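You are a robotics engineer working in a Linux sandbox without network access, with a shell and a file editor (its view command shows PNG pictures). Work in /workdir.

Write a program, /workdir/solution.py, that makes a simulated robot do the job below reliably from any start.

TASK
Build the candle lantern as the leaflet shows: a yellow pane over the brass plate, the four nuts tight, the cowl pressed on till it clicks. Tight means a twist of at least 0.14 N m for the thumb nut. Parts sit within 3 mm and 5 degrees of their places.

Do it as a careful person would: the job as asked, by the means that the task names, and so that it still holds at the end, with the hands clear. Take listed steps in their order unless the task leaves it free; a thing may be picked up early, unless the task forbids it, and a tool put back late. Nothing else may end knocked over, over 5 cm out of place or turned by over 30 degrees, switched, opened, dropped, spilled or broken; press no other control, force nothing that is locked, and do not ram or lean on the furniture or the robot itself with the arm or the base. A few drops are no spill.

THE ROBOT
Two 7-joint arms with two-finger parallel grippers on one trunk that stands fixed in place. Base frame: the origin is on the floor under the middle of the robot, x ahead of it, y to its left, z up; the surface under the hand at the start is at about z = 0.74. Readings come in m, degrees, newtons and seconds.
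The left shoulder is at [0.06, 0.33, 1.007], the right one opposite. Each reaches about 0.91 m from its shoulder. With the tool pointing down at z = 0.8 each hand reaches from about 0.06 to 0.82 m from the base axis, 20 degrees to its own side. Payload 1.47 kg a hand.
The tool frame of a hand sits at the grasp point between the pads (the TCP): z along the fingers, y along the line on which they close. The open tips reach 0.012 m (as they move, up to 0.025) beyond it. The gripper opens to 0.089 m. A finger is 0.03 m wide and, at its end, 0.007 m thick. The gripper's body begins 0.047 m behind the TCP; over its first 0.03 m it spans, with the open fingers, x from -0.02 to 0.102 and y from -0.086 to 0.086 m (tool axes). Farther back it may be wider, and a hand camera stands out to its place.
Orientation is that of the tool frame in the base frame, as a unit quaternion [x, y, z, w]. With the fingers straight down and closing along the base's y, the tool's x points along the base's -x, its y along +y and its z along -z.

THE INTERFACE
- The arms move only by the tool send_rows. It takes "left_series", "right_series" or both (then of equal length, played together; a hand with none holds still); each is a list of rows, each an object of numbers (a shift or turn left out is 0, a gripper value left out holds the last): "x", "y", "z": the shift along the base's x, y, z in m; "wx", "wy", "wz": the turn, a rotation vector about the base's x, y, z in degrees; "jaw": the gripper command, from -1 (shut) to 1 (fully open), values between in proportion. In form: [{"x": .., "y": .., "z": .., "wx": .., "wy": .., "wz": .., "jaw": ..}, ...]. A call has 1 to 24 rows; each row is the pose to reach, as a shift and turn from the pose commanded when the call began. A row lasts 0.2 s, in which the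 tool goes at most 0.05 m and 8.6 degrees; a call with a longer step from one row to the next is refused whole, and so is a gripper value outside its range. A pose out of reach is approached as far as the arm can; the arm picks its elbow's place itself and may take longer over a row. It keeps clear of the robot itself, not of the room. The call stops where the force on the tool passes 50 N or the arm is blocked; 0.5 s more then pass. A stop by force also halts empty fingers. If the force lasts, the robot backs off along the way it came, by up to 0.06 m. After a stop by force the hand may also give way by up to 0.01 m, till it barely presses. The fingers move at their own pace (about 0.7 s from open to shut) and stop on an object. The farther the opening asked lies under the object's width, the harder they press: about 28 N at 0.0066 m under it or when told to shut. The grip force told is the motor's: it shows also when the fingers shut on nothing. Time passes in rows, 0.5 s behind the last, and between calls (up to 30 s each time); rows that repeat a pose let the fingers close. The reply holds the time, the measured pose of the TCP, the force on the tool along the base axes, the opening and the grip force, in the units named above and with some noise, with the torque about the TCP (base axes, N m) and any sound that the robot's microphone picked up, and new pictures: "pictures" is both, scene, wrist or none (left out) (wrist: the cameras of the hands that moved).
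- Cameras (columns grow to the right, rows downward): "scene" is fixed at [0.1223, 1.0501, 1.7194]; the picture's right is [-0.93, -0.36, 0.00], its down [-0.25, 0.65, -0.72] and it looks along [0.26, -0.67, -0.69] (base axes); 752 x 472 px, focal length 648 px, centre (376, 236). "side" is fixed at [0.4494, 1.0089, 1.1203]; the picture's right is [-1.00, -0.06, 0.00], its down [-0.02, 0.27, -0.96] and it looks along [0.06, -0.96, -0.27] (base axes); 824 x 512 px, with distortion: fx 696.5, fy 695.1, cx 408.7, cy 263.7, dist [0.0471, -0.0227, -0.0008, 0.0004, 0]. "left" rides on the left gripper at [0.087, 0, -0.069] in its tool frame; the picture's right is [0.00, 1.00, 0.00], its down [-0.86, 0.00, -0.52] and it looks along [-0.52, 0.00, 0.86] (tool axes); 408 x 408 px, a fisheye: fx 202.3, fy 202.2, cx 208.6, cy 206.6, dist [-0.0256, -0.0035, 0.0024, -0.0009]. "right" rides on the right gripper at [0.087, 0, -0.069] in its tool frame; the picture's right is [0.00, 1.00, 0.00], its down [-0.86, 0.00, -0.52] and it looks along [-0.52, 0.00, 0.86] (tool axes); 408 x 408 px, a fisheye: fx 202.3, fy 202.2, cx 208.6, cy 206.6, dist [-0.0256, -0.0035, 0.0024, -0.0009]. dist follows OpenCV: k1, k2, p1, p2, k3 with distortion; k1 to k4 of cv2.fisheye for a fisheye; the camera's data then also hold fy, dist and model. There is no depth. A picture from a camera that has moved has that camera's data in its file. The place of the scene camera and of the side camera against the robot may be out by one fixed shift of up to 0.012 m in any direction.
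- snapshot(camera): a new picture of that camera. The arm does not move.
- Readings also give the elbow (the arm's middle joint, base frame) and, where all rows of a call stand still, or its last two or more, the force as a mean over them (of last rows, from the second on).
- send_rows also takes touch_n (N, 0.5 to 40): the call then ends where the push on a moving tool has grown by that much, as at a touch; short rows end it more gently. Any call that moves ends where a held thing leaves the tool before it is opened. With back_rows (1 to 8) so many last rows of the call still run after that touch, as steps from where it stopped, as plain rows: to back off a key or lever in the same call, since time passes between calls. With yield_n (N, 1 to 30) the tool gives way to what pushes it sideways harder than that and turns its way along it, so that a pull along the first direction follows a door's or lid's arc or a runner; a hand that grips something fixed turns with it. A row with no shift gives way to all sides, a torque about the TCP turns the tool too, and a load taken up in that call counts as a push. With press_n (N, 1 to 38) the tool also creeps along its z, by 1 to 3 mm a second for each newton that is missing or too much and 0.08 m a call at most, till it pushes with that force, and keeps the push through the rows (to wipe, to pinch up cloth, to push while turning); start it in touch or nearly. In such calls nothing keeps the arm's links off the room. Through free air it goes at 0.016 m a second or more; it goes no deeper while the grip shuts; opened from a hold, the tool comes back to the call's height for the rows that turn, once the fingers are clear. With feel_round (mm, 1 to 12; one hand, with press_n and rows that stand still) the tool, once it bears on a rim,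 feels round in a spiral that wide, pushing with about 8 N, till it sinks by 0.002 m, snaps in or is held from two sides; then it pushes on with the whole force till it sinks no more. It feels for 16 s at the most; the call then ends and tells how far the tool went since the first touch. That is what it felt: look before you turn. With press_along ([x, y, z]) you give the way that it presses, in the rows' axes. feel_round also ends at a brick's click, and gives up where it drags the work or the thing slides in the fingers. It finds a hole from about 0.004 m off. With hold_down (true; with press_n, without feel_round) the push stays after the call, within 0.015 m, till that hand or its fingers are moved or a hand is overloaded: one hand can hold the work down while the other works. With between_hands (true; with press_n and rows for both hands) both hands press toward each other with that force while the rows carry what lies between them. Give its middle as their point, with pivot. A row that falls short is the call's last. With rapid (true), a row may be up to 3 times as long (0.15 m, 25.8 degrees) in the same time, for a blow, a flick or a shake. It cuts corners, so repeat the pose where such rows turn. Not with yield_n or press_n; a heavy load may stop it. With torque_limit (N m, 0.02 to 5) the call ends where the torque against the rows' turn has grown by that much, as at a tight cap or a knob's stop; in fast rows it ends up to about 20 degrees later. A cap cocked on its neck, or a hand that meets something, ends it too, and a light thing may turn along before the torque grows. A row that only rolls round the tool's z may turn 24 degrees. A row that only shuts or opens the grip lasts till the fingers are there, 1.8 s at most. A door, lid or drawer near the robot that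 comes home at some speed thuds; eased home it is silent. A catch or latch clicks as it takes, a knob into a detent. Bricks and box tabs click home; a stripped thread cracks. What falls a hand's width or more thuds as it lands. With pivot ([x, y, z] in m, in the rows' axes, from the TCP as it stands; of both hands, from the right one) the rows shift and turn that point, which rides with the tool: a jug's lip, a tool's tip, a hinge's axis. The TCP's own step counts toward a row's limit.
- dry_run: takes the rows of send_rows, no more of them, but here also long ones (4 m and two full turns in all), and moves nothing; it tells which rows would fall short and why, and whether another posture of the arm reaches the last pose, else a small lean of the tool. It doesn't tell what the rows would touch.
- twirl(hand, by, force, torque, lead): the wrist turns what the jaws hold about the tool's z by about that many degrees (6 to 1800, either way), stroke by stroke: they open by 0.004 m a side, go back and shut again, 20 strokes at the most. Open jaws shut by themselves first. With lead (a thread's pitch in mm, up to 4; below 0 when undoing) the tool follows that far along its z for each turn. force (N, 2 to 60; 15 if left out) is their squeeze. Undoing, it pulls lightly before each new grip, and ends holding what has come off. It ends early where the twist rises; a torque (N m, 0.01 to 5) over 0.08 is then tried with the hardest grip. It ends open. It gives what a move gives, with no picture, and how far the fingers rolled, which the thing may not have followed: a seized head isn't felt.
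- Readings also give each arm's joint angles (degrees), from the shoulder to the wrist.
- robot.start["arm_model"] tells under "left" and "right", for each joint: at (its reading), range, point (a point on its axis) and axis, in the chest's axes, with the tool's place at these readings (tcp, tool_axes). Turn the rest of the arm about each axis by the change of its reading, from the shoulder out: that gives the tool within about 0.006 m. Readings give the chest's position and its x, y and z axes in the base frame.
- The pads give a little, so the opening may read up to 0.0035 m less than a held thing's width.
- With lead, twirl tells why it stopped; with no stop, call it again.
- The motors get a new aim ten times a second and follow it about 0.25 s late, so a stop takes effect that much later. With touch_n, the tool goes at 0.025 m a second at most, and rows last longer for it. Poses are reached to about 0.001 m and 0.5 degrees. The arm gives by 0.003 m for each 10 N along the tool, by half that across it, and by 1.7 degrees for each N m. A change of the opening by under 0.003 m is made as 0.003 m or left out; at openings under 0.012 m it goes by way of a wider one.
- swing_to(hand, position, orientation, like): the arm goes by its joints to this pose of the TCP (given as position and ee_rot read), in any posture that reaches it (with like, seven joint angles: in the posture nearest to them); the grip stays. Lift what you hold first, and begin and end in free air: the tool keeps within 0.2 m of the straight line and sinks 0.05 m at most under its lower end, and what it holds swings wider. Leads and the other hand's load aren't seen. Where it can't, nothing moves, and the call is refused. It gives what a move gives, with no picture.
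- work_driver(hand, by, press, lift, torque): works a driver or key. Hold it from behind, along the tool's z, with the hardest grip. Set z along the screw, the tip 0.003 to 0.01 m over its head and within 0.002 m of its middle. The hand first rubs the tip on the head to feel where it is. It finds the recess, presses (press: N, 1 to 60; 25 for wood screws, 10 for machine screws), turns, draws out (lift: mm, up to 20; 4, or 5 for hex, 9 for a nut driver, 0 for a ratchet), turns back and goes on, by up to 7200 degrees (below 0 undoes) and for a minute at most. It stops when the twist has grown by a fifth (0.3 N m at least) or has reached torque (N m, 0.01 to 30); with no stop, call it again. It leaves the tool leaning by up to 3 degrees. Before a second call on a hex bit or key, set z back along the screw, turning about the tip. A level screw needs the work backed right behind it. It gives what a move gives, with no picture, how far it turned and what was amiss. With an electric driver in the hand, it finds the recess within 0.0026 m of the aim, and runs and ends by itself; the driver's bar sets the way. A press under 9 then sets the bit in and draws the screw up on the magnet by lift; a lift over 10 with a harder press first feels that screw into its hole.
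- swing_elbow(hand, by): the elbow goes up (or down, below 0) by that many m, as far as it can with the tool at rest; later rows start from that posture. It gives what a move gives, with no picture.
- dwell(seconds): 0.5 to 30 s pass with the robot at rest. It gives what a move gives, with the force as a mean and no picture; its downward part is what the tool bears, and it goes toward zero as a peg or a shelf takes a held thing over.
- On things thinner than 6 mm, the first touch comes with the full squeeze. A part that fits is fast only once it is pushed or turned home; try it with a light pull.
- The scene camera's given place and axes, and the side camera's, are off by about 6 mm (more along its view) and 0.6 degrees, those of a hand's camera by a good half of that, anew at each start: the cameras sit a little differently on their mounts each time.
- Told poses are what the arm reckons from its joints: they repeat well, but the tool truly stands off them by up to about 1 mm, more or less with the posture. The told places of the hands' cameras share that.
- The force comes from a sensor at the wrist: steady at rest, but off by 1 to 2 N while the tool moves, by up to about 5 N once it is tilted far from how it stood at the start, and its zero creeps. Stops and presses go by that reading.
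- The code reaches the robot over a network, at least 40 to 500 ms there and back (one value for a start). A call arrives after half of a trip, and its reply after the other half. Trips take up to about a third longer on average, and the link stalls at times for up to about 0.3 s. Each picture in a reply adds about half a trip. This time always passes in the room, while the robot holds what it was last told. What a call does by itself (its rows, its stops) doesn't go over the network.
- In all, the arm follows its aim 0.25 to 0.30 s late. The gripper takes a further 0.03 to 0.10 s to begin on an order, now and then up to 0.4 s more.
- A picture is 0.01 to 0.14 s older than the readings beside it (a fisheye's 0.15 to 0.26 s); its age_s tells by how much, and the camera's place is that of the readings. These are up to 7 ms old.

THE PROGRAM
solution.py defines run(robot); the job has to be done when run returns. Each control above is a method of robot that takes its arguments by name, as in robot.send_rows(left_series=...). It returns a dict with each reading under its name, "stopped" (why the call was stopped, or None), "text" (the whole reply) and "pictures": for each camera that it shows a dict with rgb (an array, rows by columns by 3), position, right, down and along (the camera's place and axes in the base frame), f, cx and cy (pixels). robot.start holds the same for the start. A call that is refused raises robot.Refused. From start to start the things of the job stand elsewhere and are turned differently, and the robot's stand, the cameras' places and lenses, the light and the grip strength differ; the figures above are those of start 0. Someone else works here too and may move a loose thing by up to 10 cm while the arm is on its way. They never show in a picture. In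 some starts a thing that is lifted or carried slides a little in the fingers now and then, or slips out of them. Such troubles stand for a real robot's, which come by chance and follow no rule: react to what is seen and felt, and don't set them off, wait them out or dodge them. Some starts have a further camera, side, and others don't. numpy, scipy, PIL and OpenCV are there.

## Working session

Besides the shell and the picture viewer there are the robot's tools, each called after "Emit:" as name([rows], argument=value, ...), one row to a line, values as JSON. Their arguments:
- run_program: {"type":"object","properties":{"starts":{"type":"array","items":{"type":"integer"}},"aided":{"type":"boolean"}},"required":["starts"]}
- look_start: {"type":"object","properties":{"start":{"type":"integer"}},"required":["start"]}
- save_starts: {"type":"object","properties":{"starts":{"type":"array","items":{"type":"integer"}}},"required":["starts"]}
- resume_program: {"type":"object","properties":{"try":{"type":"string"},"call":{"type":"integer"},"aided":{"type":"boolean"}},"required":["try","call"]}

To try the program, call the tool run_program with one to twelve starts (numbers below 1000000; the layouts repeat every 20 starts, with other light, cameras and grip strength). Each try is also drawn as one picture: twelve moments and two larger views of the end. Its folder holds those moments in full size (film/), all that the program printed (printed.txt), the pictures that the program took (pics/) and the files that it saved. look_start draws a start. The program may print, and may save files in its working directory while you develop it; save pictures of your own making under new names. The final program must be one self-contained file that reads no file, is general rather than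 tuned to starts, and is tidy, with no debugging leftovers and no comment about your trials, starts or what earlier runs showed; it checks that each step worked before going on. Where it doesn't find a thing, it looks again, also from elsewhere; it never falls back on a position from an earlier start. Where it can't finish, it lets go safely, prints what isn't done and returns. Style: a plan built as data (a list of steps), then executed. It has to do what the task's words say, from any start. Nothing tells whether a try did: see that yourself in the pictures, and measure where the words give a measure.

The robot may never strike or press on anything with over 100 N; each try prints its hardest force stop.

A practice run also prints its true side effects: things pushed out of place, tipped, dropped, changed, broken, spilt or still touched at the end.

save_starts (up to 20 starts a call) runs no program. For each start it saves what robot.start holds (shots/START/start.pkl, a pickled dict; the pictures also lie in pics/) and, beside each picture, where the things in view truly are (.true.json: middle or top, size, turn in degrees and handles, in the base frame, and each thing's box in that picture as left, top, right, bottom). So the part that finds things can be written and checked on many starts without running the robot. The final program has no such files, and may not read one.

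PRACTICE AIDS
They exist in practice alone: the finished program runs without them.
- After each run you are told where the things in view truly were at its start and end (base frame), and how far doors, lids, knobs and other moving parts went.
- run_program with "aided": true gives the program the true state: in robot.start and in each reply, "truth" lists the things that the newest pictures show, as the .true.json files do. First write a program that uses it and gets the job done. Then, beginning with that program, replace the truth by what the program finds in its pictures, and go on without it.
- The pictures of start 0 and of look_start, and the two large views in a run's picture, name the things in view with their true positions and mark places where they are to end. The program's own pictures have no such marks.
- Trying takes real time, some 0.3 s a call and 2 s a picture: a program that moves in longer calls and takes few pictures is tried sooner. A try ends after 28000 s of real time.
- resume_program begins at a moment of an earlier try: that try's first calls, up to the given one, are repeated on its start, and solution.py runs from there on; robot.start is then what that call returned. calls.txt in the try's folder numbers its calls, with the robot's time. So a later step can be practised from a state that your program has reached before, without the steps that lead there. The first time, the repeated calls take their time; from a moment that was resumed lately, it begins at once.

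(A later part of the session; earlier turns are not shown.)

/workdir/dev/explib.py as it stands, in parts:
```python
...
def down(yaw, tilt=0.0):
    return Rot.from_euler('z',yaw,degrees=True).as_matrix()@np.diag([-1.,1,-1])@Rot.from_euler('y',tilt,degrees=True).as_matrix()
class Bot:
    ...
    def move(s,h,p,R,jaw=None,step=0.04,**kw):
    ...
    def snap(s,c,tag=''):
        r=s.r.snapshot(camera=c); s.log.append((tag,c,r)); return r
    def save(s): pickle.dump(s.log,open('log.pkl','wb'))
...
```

```bash
cd /workdir; ls runs/002_start0 runs/002_start0/pics | head -50; head -40 runs/002_start0/printed.txt | cut -c1-400; head -5 runs/002_start0/calls.txt | cut -c1-300; python3 - <<'E'
import pickle,cv2,numpy as np
L=pickle.load(open('runs/002_start0/log.pkl','rb'))
print(L[0][2].keys(), L[0][2]['text'])
ims=[]
for tag,c,r in L:
    if tag!='leaf':continue
    p=r['pictures'][c]
    K=np.array([[p['f'],0,p['cx']],[0,p['fy'],p['cy']],[0,0,1]])
    K2=np.array([[600,0,250],[0,600,250],[0,0,1.]])
    im=cv2.fisheye.undistortImage(p['rgb'],K,np.array(p['dist']),Knew=K2,new_size=(500,500))
    ims.append(im[::-1,::-1,::-1])
cv2.imwrite('dev/leaf.png',np.vstack([np.hstack(ims[i*4:i*4+4]) for i in range(3)]))
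E
```

```text
runs/002_start0:
calls.txt
film
film.png
log.pkl
pics
printed.txt
solution.py

runs/002_start0/pics:
000_left.json
000_left.png
000_right.json
000_right.png
000_scene.json
000_scene.png
000_side.json
000_side.png
002_left.json
002_left.png
005_left.json
005_left.png
007_left.json
007_left.png
009_left.json
009_left.png
012_left.json
012_left.png
014_left.json
014_left.png
016_left.json
016_left.png
018_left.json
018_left.png
021_left.json
021_left.png
023_left.json
023_left.png
025_left.json
025_left.png
028_left.json
028_left.png
032_left.json
032_left.png
034_left.json
034_left.png
036_left.json
036_left.png
038_left.json
038_left.png
['Refused', '__class__', '__delattr__', '__dict__', '__dir__', '__doc__', '__eq__', '__firstlineno__', '__format__', '__ge__', '__getattr__', '__getattribute__', '__getstate__', '__gt__', '__hash__', '__init__', '__init_subclass__', '__le__', '__lt__', '__module__', '__ne__', '__new__', '__reduce__', '__reduce_ex__', '__repr__', '__setattr__', '__sizeof__', '__static_attributes__', '__str__', '__s
[[-0.87811071  0.10452846  0.46689975]
 [ 0.09229316  0.9945219  -0.04907314]
 [-0.46947156  0.         -0.88294759]] [-0.87858824  0.09044291  0.46893794]
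left to [0.8434 0.4433 0.9984] err mm [0.  1.5 2.2] deg [-0.12 -0.15  0.3 ] None [-21.9, 54.3, 28.3, 44.4, -18.1, 57.4, 170.3] 3.0
left to [0.8333 0.3454 0.9984] err mm [ 0.  -1.2 -2.4] deg [ 0.17  0.17 -0.34] None [-10.3, 44.6, 14.7, 59.2, -8.5, 49.7, 175.3] 5.3
left to [0.8232 0.2475 0.9984] err mm [0.1 2.8 0.4] deg [ 0.02 -0.05  0.22] None [13.0, 42.0, -11.7, 62.9, 10.3, 47.9, 175.4] 6.7
left to [0.8131 0.1496 0.9984] err mm [-0.5 -2.4  0. ] deg [-0.17 -0.04  0.05] None [35.1, 49.6, -39.1, 57.7, 31.4, 53.3, 175.6] 8.3
left to [0.8042 0.4473 0.9242] err mm [-0.1  2.1 -0.4] deg [-0.    0.07 -0.15] None [9.7, 45.9, -31.1, 72.7, 42.4, 44.3, 140.6] 11.0
left to [0.7941 0.3493 0.9242] err mm [ 0.  -2.4  0.7] deg [ 0.22 -0.06 -0.09] None [22.2, 41.6, -33.2, 81.1, 39.0, 38.9, 149.4] 12.6
left to [0.784  0.2514 0.9242] err mm [ 0.5  0.5 -1.1] deg [ 0.22  0.06 -0.09] None [32.8, 41.1, -35.3, 83.8, 35.6, 36.4, 159.6] 14.2
left to [0.7739 0.1535 0.9242] err mm [-0.7 -0.2  0.1] deg [-0.17 -0.04  0.05] None [43.3, 43.7, -39.2, 81.7, 34.0, 37.0, 170.3] 15.8
left to [0.7692 0.4508 0.8579] err mm [ 1.1 -1.6  0.9] deg [-0.17 -0.04  0.05] None [10.8, 43.5, -27.6, 86.7, 48.1, 33.2, 132.1] 19.1
left to [0.7591 0.3528 0.8579] err mm [-0.3  1.9  0.1] deg [-0.17 -0.04  0.05] None [22.3, 39.9, -29.1, 94.2, 45.9, 27.5, 140.5] 21.3
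left to [0.749  0.2549 0.8579] err mm [-0.3 -0.6 -1.4] deg [0.31 0.05 0.05] None [34.9, 40.0, -32.6, 96.6, 41.8, 24.8, 153.1] 22.9
left to [0.7389 0.157  0.8579] err mm [-0.1  1.7  0.9] deg [-0.22  0.08 -0.2 ] None [45.4, 42.3, -35.9, 94.6, 38.4, 25.4, 165.2] 25.2
left to [0.5  0.35 1.  ] err mm [ 0.5  0.2 -0.3] deg [0.11 0.11 0.11] None [105.6, 17.4, -114.9, 118.2, 16.6, 70.2, 164.0] 28.0
t: 28.0
left_position: [0.5005, 0.3502, 0.9997]
left_ee_rot: [-0.001, 1.0, 0.001, -0.001]
left_contact_force: [0.2, -0.2, -0.1]
left_wrist_torque: [0.01, 0.02, 0.0]
left_finger_gap: 0.0888
left_finger_force: 0.0
left_joint angles: [105.6, 17.4, -114.9, 118.2, 16.6, 70.2, 164.0]
left_elbow: [0.088, 0.2529, 1.2929]
right_position: [0.4626, -0.0138, 1.0284]
right_ee_rot: [0.0, 1.0, -0.001, 0.001]
right_contact_force: [-0.2, 0.1, -0.1]
right_wrist_torque: [-0.01, -0.03, 0.0]
right_finger_gap: 0.0888
right_finger_force: 0.1
right_joint angles: [24.6, 6.6, 14.5, 99.1, -1.8, 74.5, -140.5]
right_elbow: [0.131, -0.2828, 1.292]
left joints allow a turn about the tool's z of: [350.0, -40.0]
chest position: [0.0001, 0.0001, 1.007]
chest axes: [[1.0, 0.0001, 0.0], [-0.0001, 1.0, 0.0], [0.0, 0.0, 1.0]]
left to [0.5   0.211 0.93 ] err mm [-0.5 -2.2  0.7] deg [-0.11 -0.11  0.  ] None [99.7, 35.6, -95.7, 121.1, 38.7, 68.2, 166.2] 30.4
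left to [0.56  0.211 0.9  ] err mm [0.7 0.2 0. ] deg [ 0.    0.23 -0.11] None [78.5, 38.8, -77.8, 110.1, 41.8, 67.1, 164.6] 31.6
left to [0.45 0.39 0.9 ] err mm [-0.9  0.2 -0.2] deg [-0.23 -0.11 -0.11] None [94.4, 32.4, -108.4, 136.8, 36.1, 60.0, 142.7] 33.6
1 3.0 s send_rows
2 3.2 s snapshot
3 5.3 s send_rows
4 5.4 s snapshot
5 6.7 s send_rows
dict_keys(['stopped', 'text', 'taken', 'pictures']) taken
```

View /workdir/dev/leaf.png

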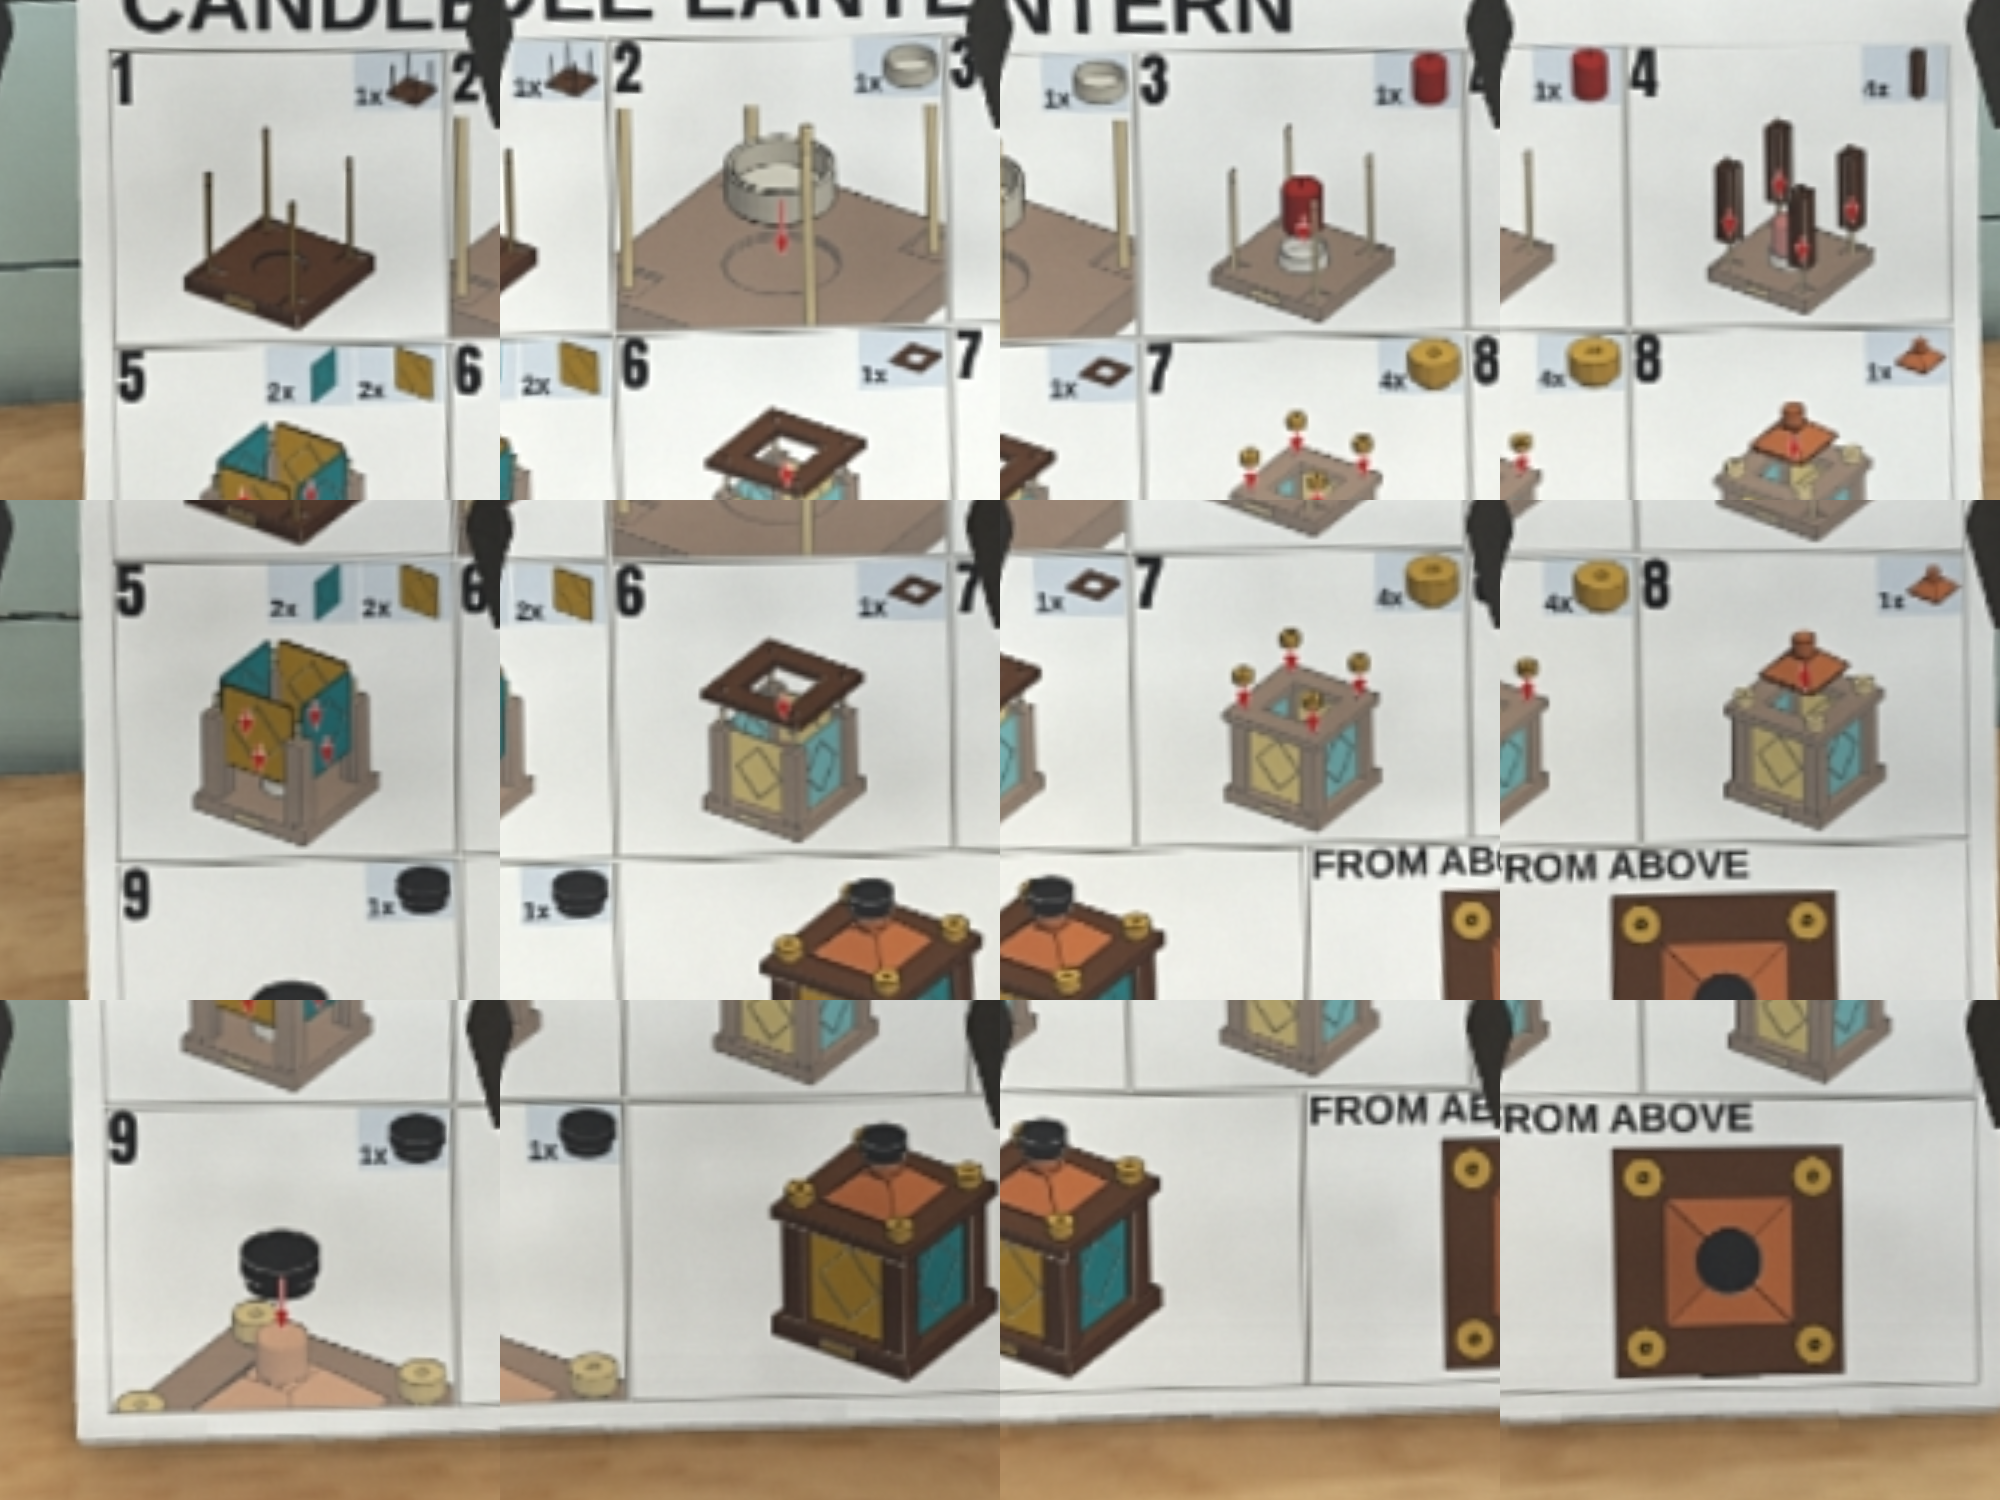

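```bash
cd /workdir; python3 - <<'E'
import pickle,cv2,numpy as np
L=pickle.load(open('runs/002_start0/log.pkl','rb'))
ims=[]
for tag,c,r in L:
    if tag=='leaf':continue
    p=r['pictures'][c]
    ims.append(cv2.resize(p['rgb'][:,:,::-1],None,fx=2,fy=2,interpolation=cv2.INTER_CUBIC))
print(len(ims))
cv2.imwrite('dev/a.png',np.vstack([np.hstack(ims[0:2]),np.hstack(ims[2:4])]))
c=[i[300:700,200:640] for i in ims[4:8]]
c=[cv2.resize(i,None,fx=1.8,fy=1.8,interpolation=cv2.INTER_CUBIC) for i in c]
cv2.imwrite('dev/b.png',np.vstack([np.hstack(c[0:2]),np.hstack(c[2:4])]))
c=[i[150:700,130:700] for i in ims[8:14]]
cv2.imwrite('dev/c.png',np.vstack([np.hstack(c[0:3]),np.hstack(c[3:6])]))
E
```

```text
14
```

View /workdir/dev/a.png

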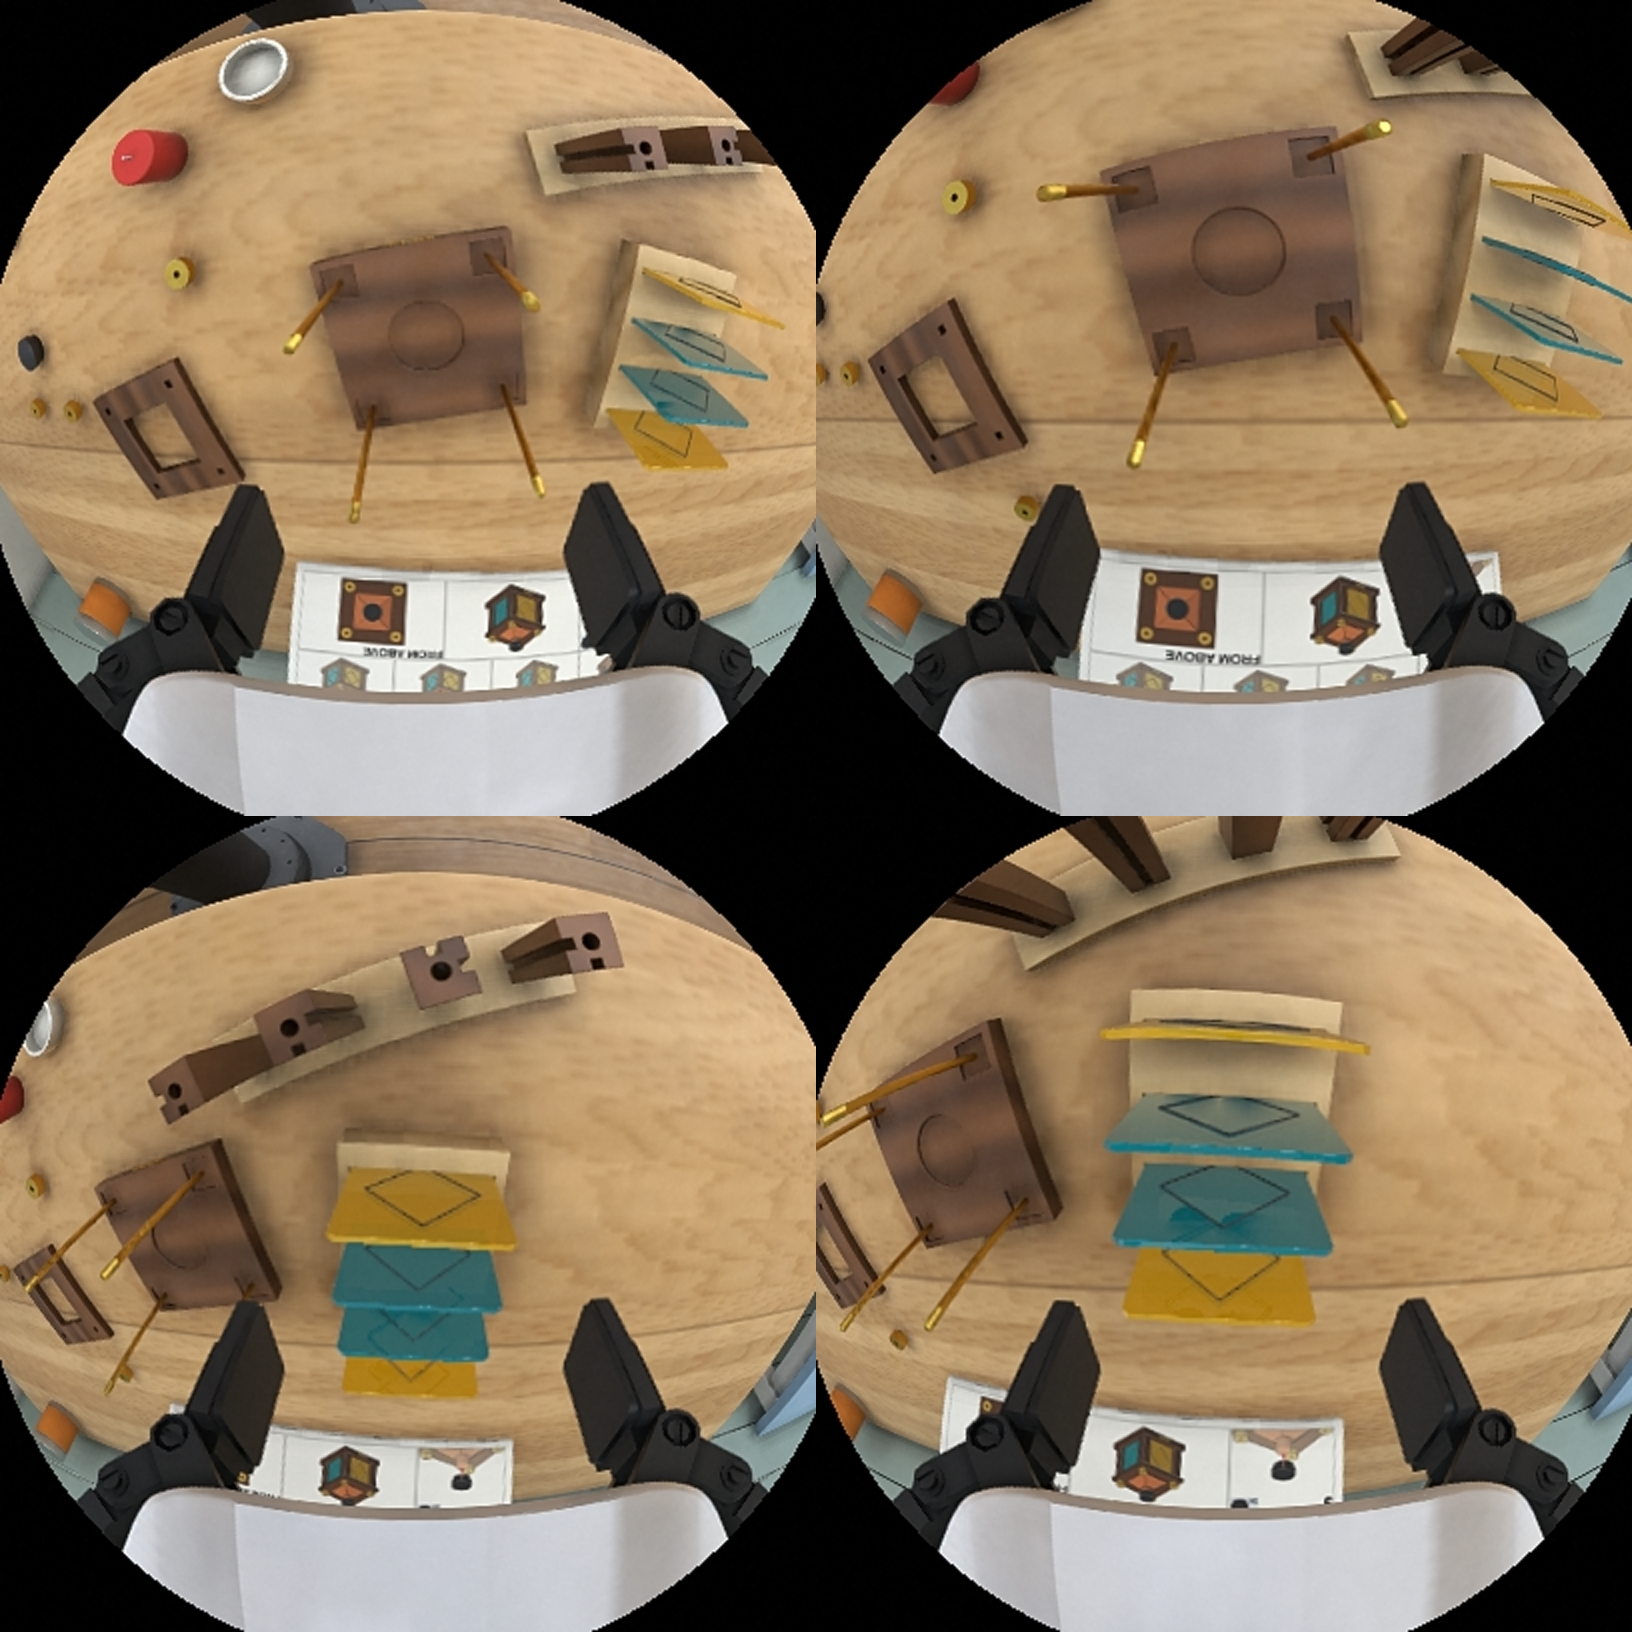

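View /workdir/dev/b.png

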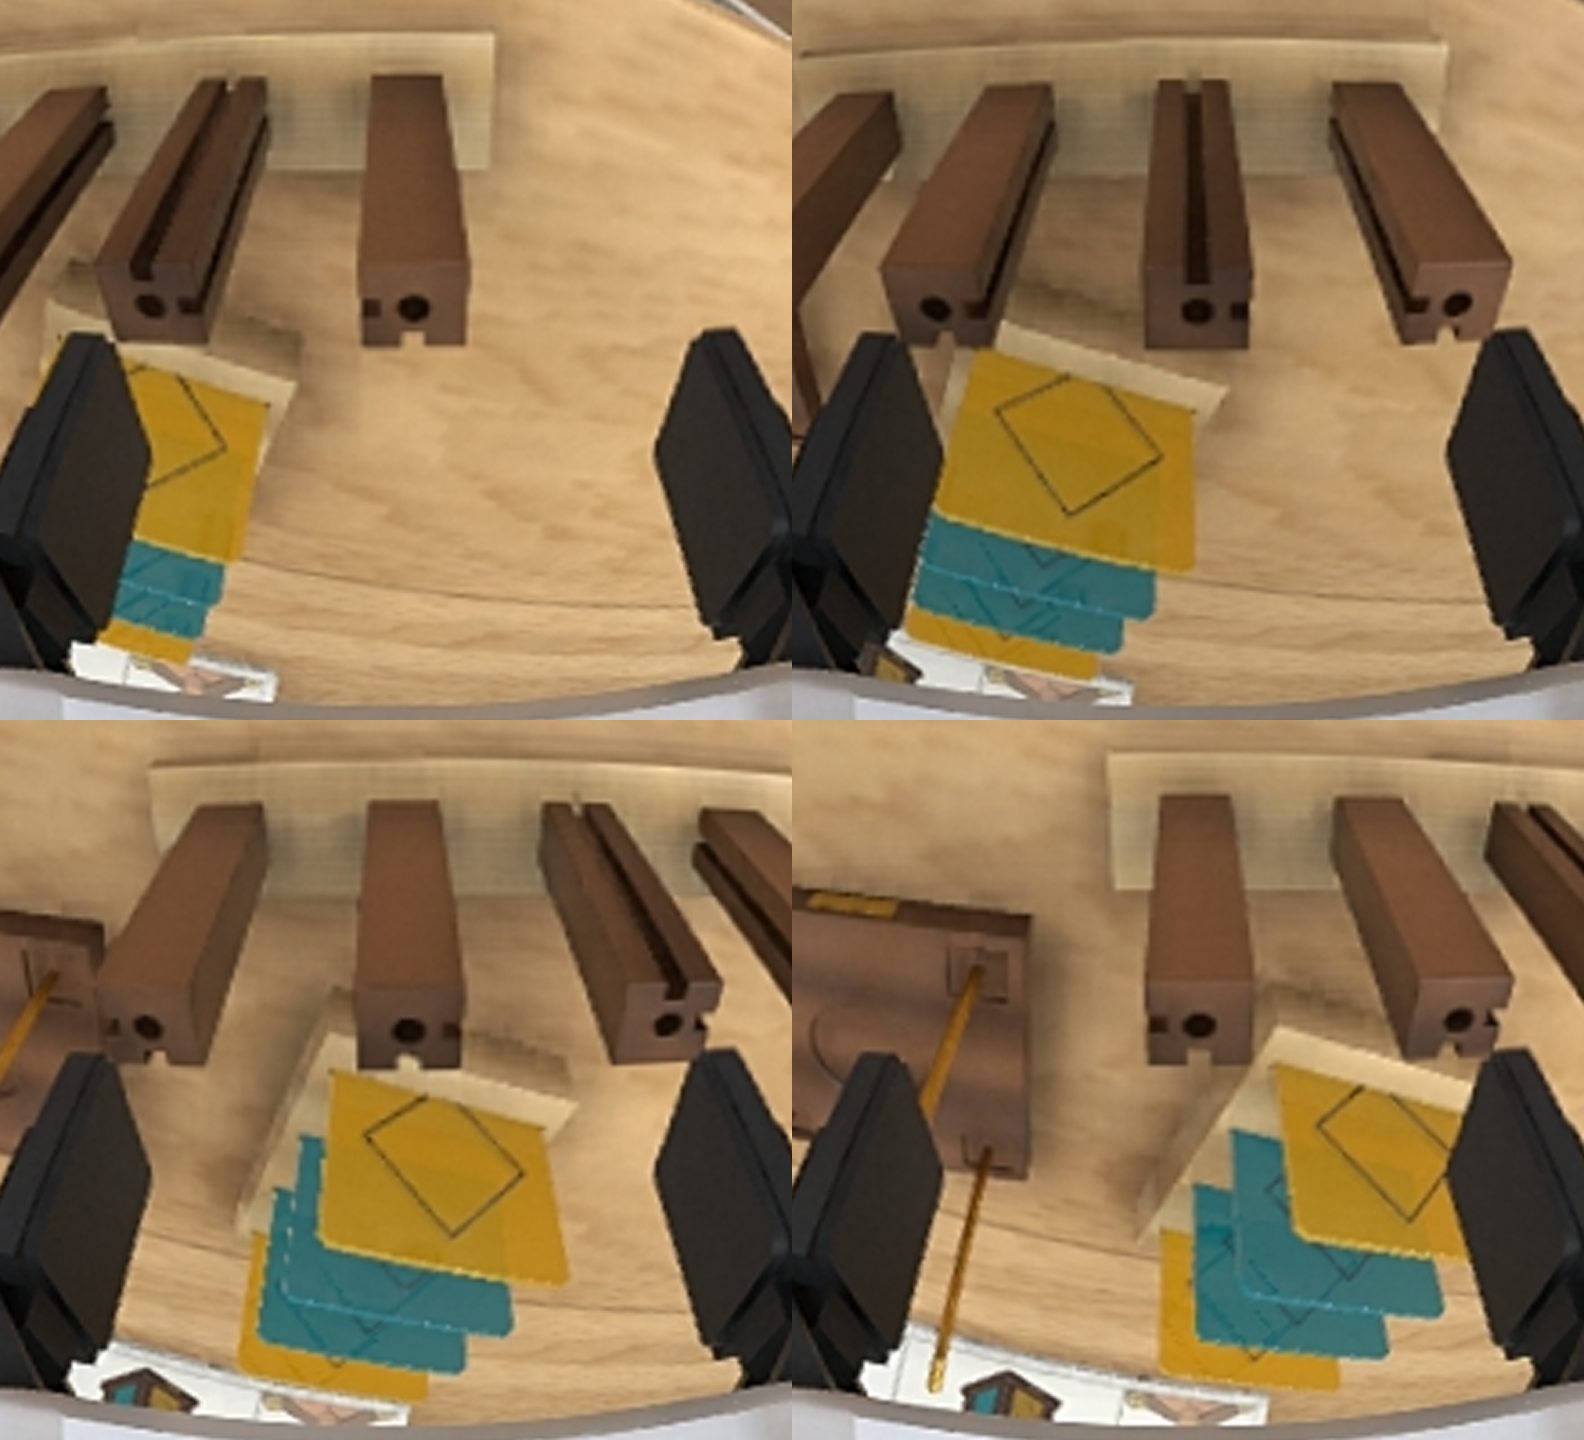

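View /workdir/dev/c.png

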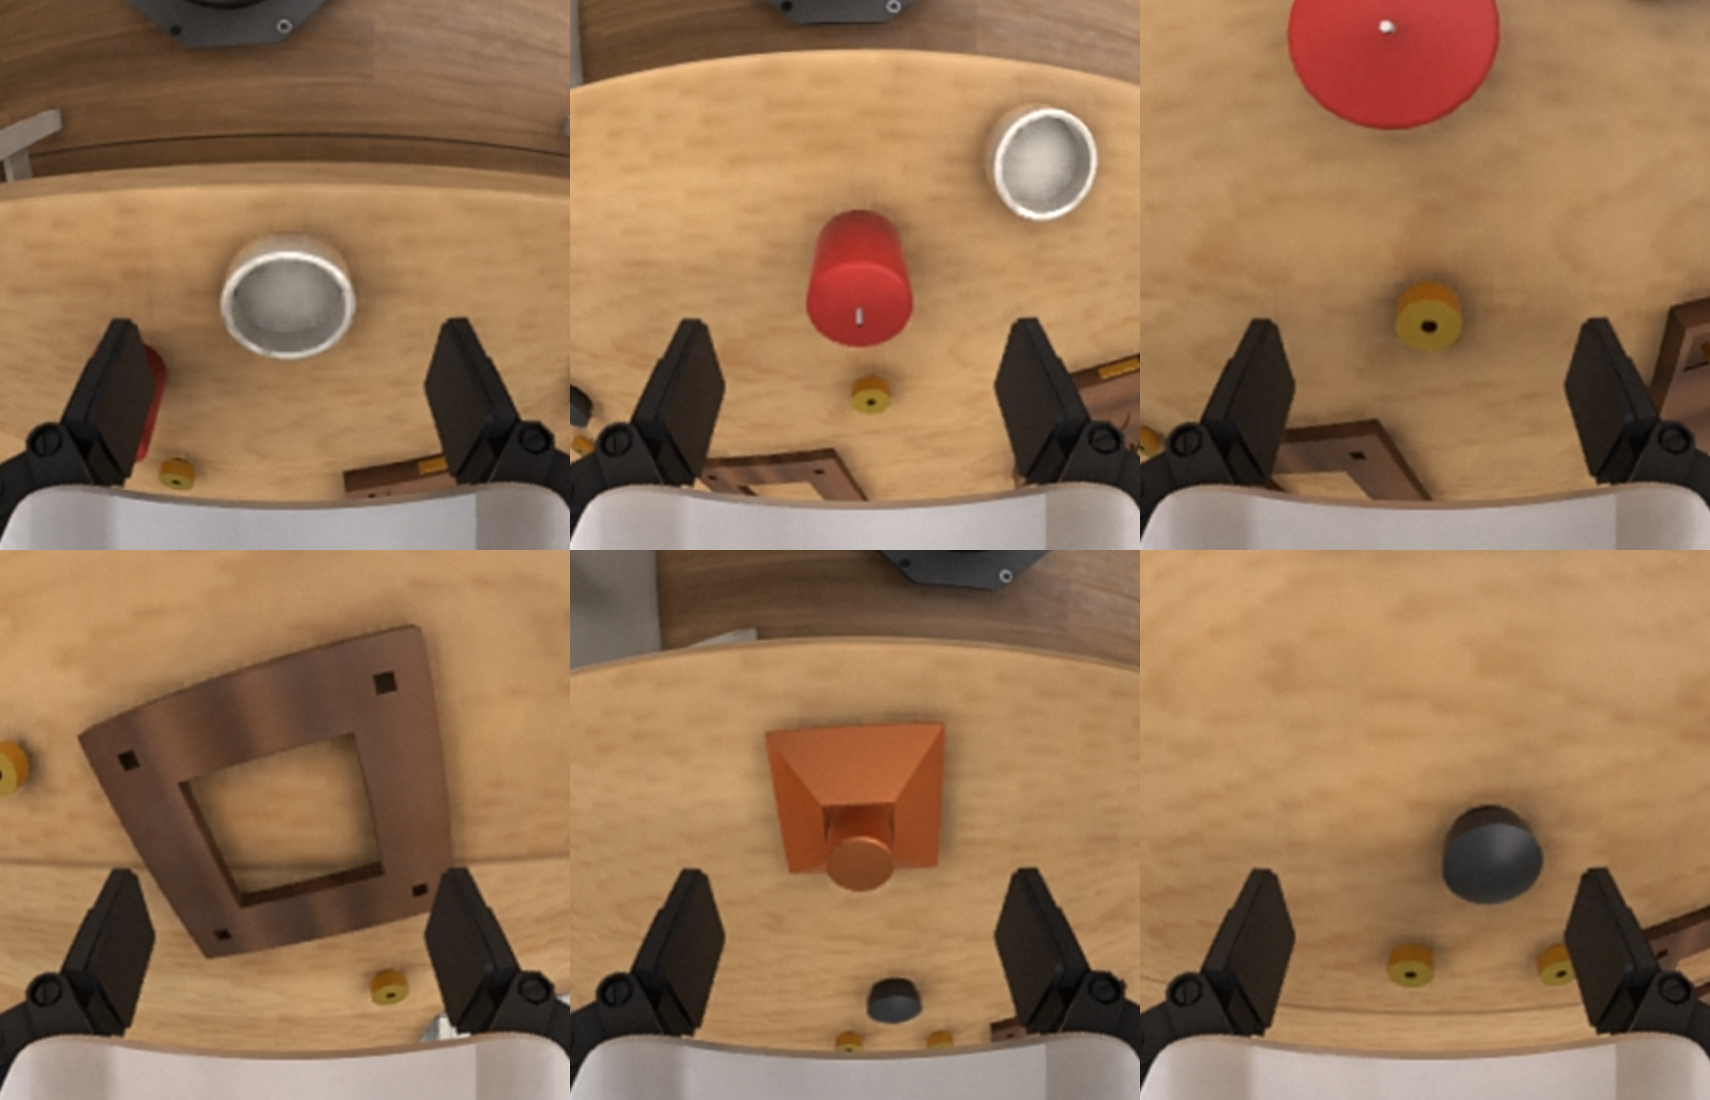

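```bash
cd /workdir; cat dev/explib.py > solution.py; cat >> solution.py <<'E'
def run(robot):
    b=Bot(robot); h='right'
    np.set_printoptions(suppress=True,linewidth=200)
    b.move(h,[0.42,-0.1,0.9],down(90))
    print(b.st['text'])
    def rel(rows,**kw):
        b.st=robot.send_rows(right_series=rows,**kw); return np.array(b.st[h+'_position'])*1000
    p0=rel([{}]); print('hold',p0, rel([{}])-p0, rel([{},{},{}])-p0)
    for ax in 'xyz':
        p0=rel([{}]); out=[]
        for s in [1]*6+[-1]*8:
            out.append(np.round(rel([{ax:s*0.0003}])-p0,1).tolist())
        print(ax,out)
    p0=rel([{}]); out=[]
    for d in (0.02,-0.02,0.02,-0.02):
        out.append(np.round(rel([{'z':d}])-p0,1).tolist()+b.st[h+'_ee_rot']); out.append(np.round(rel([{}])-p0,1).tolist()+b.st[h+'_ee_rot'])
    print(out)
    for jaw in (1,0.5,0.1,-0.2,-0.5,-0.8,-1):
        b.move(h,[0.42,-0.1,0.78],down(90))
        rel([{'jaw':jaw}])
        rel([{'z':-0.035}],touch_n=3)
        print('jaw',jaw,b.st[h+'_finger_gap'],b.st[h+'_position'],b.st[h+'_contact_force'],b.st['stopped'],b.st['t'])
        rel([{},{},{}]); print('   ',b.st[h+'_position'],b.st[h+'_contact_force'])
    print(b.st['text'])
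    b.move(h,[0.42,-0.1,0.9],down(90))
    for yaw in (180,270,300,180,90,0,-20):
        b.move(h,[0.42,-0.1,0.9],down(yaw))
    r=robot.dry_run(right_series=[{'x':0.2},{'x':0.4}]); print(r)
    r=robot.swing_to(hand='right',position=[0.5,0.0,1.0],orientation=Rot.from_matrix(down(170)).as_quat().tolist()); print(r['text']); b.st=r
    for jaw in (1,0,-0.5,-1):
        rel([{'jaw':jaw}]); b.snap('scene','g'); b.snap('side','g'); b.snap('right','g')
    b.save()
E
```

```text
(no output)
```

Emit:
run_program(starts=[0])

```text
start 0: the program ran to its end; ended at 114 s after 112 calls; force stops 0; side effects: none; picture: runs/003_start0/film.png
truly, at the start (base frame, m): lantern base middle [0.506, 0.211, 0.802], turned -80.0 degrees; candle dish middle [0.318, 0.106, 0.748], turned 151.0 degrees; stub candle middle [0.363, 0.032, 0.762], turned 137.0 degrees; grooved post middle [0.336, 0.442, 0.795], turned -72.0 degrees; yellow pane middle [0.452, 0.389, 0.791], turned -94.0 degrees; grooved post middle [0.352, 0.395, 0.795], turned 108.0 degrees; teal pane middle [0.487, 0.387, 0.791], turned -94.0 degrees; grooved post middle [0.367, 0.347, 0.795], turned 18.0 degrees; yellow pane middle [0.557, 0.382, 0.791], turned -94.0 degrees; grooved post middle [0.383, 0.3, 0.795], turned -72.0 degrees; teal pane middle [0.522, 0.384, 0.791], turned -94.0 degrees; top frame middle [0.596, -0.027, 0.745], turned -164.0 degrees; copper hood middle [0.346, -0.211, 0.765], turned 93.0 degrees; thumb nut middle [0.564, -0.146, 0.747], turned 83.0 degrees; thumb nut middle [0.56, -0.218, 0.747], turned -64.0 degrees; thumb nut middle [0.451, 0.039, 0.747], turned -175.0 degrees
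truly, at the end (base frame, m): lantern base middle [0.506, 0.211, 0.802], turned -80.0 degrees; candle dish middle [0.318, 0.106, 0.748], turned 151.0 degrees; stub candle middle [0.363, 0.032, 0.762], turned 137.0 degrees; grooved post middle [0.336, 0.442, 0.795], turned -72.0 degrees; yellow pane middle [0.452, 0.389, 0.791], turned -94.0 degrees; grooved post middle [0.352, 0.395, 0.795], turned 108.0 degrees; teal pane middle [0.487, 0.387, 0.791], turned -94.0 degrees; grooved post middle [0.367, 0.347, 0.795], turned 18.0 degrees; yellow pane middle [0.557, 0.382, 0.791], turned -94.0 degrees; grooved post middle [0.383, 0.3, 0.795], turned -72.0 degrees; teal pane middle [0.522, 0.384, 0.791], turned -94.0 degrees; top frame middle [0.596, -0.027, 0.745], turned -164.0 degrees; copper hood middle [0.346, -0.211, 0.765], turned 93.0 degrees; thumb nut middle [0.564, -0.146, 0.747], turned 83.0 degrees; thumb nut middle [0.56, -0.218, 0.747], turned -64.0 degrees; thumb nut middle [0.451, 0.039, 0.747], turned -175.0 degrees
finger_gap: 0.0
right_finger_force: 22.9
right_joint angles: [-35.5, 110.4, 115.8, 126.4, -91.4, 122.9, -175.5]
right_elbow: [0.3181, -0.4558, 0.926]
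right joints allow a turn about the tool's z of: [350.0, 0.0]
chest position: [0.0001, 0.0001, 1.007]
chest axes: [[1.0, 0.0, 0.0], [0.0, 1.0, 0.0], [0.0, 0.0, 1.0]]
right to [ 0.42 -0.1   0.9 ] err mm [ -1.2   1.3 -40.8] deg [-0.57  1.05 -8.44] None [-35.7, 110.4, 115.8, 126.4, -91.3, 122.9, -175.6] 86.0
right to [ 0.42 -0.1   0.9 ] err mm [ -1.2   1.4 -40.8] deg [ -1.3    0.39 -98.43] None [-35.7, 110.4, 115.8, 126.4, -91.3, 122.9, -175.6] 86.9
right to [ 0.42 -0.1   0.9 ] err mm [-0.1 -0.2  1. ] deg [ 0.41 -0.08 -0.32] None [-42.1, 90.2, 111.9, 125.1, -77.1, 107.4, -4.7] 91.9
right to [ 0.42 -0.1   0.9 ] err mm [ 0.7 -0.1  0.2] deg [ 0.1  -0.06  0.1 ] None [-41.1, 92.1, 112.7, 124.8, -78.4, 109.6, -34.8] 93.4
right to [ 0.42 -0.1   0.9 ] err mm [-1.   0.3 -0.5] deg [-0.11  0.23 -0.11] None [-44.6, 82.6, 108.6, 125.3, -72.8, 100.7, 83.7] 97.3
right to [ 0.42 -0.1   0.9 ] err mm [ 0.4  0.1 -0.2] deg [-0.16 -0.32  0.32] None [-47.8, 72.7, 105.2, 126.0, -67.5, 91.7, 170.6] 100.3
right to [ 0.42 -0.1   0.9 ] err mm [ 0.2 -0.2 -0.3] deg [-0.12 -0.12 38.64] None [-124.0, 3.4, 156.7, 132.3, -1.8, 50.7, 175.3] 102.8
right to [ 0.42 -0.1   0.9 ] err mm [ 0.3 -0.5 -0.4] deg [-0.02 -0.12 57.56] None [-137.7, 3.2, 170.3, 132.3, -0.8, 50.8, 175.5] 103.7
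{'stopped': None, 'text': 'right hand would fall short: row 2 (row 2: the arm is stretched; short by 0.088 m and 0.0 degrees; no clear posture reaches the last pose from here)', 'right hand would fall short': 'row 2 (row 2: the arm is stretched; short by 0.088 m and 0.0 degrees; no clear posture reaches the last pose from here)', 'pictures': {}}
t: 107.1
left_position: [0.3913, 0.3645, 1.0743]
left_ee_rot: [0.001, 1.0, 0.002, -0.001]
left_contact_force: [0.3, 0.1, -0.1]
left_wrist_torque: [-0.02, 0.04, 0.0]
left_finger_gap: 0.0888
left_finger_force: 0.0
left_joint angles: [-42.0, -32.7, 26.7, 125.5, 13.9, 84.5, 159.5]
left_elbow: [-0.0119, 0.2331, 1.2789]
right_position: [0.5006, 0.0002, 1.0004]
right_ee_rot: [0.996, -0.087, -0.001, 0.0]
right_contact_force: [-0.2, -0.1, -0.1]
right_wrist_torque: [0.0, -0.05, 0.0]
right_finger_gap: 0.0
right_finger_force: 22.2
right_joint angles: [-12.8, 25.9, 61.9, 92.1, -23.4, 76.3, 62.4]
right_elbow: [0.2171, -0.318, 1.2601]
chest position: [0.0002, 0.0001, 1.007]
chest axes: [[1.0, 0.0, -0.0001], [0.0, 1.0, 0.0], [0.0001, 0.0, 1.0]]
```

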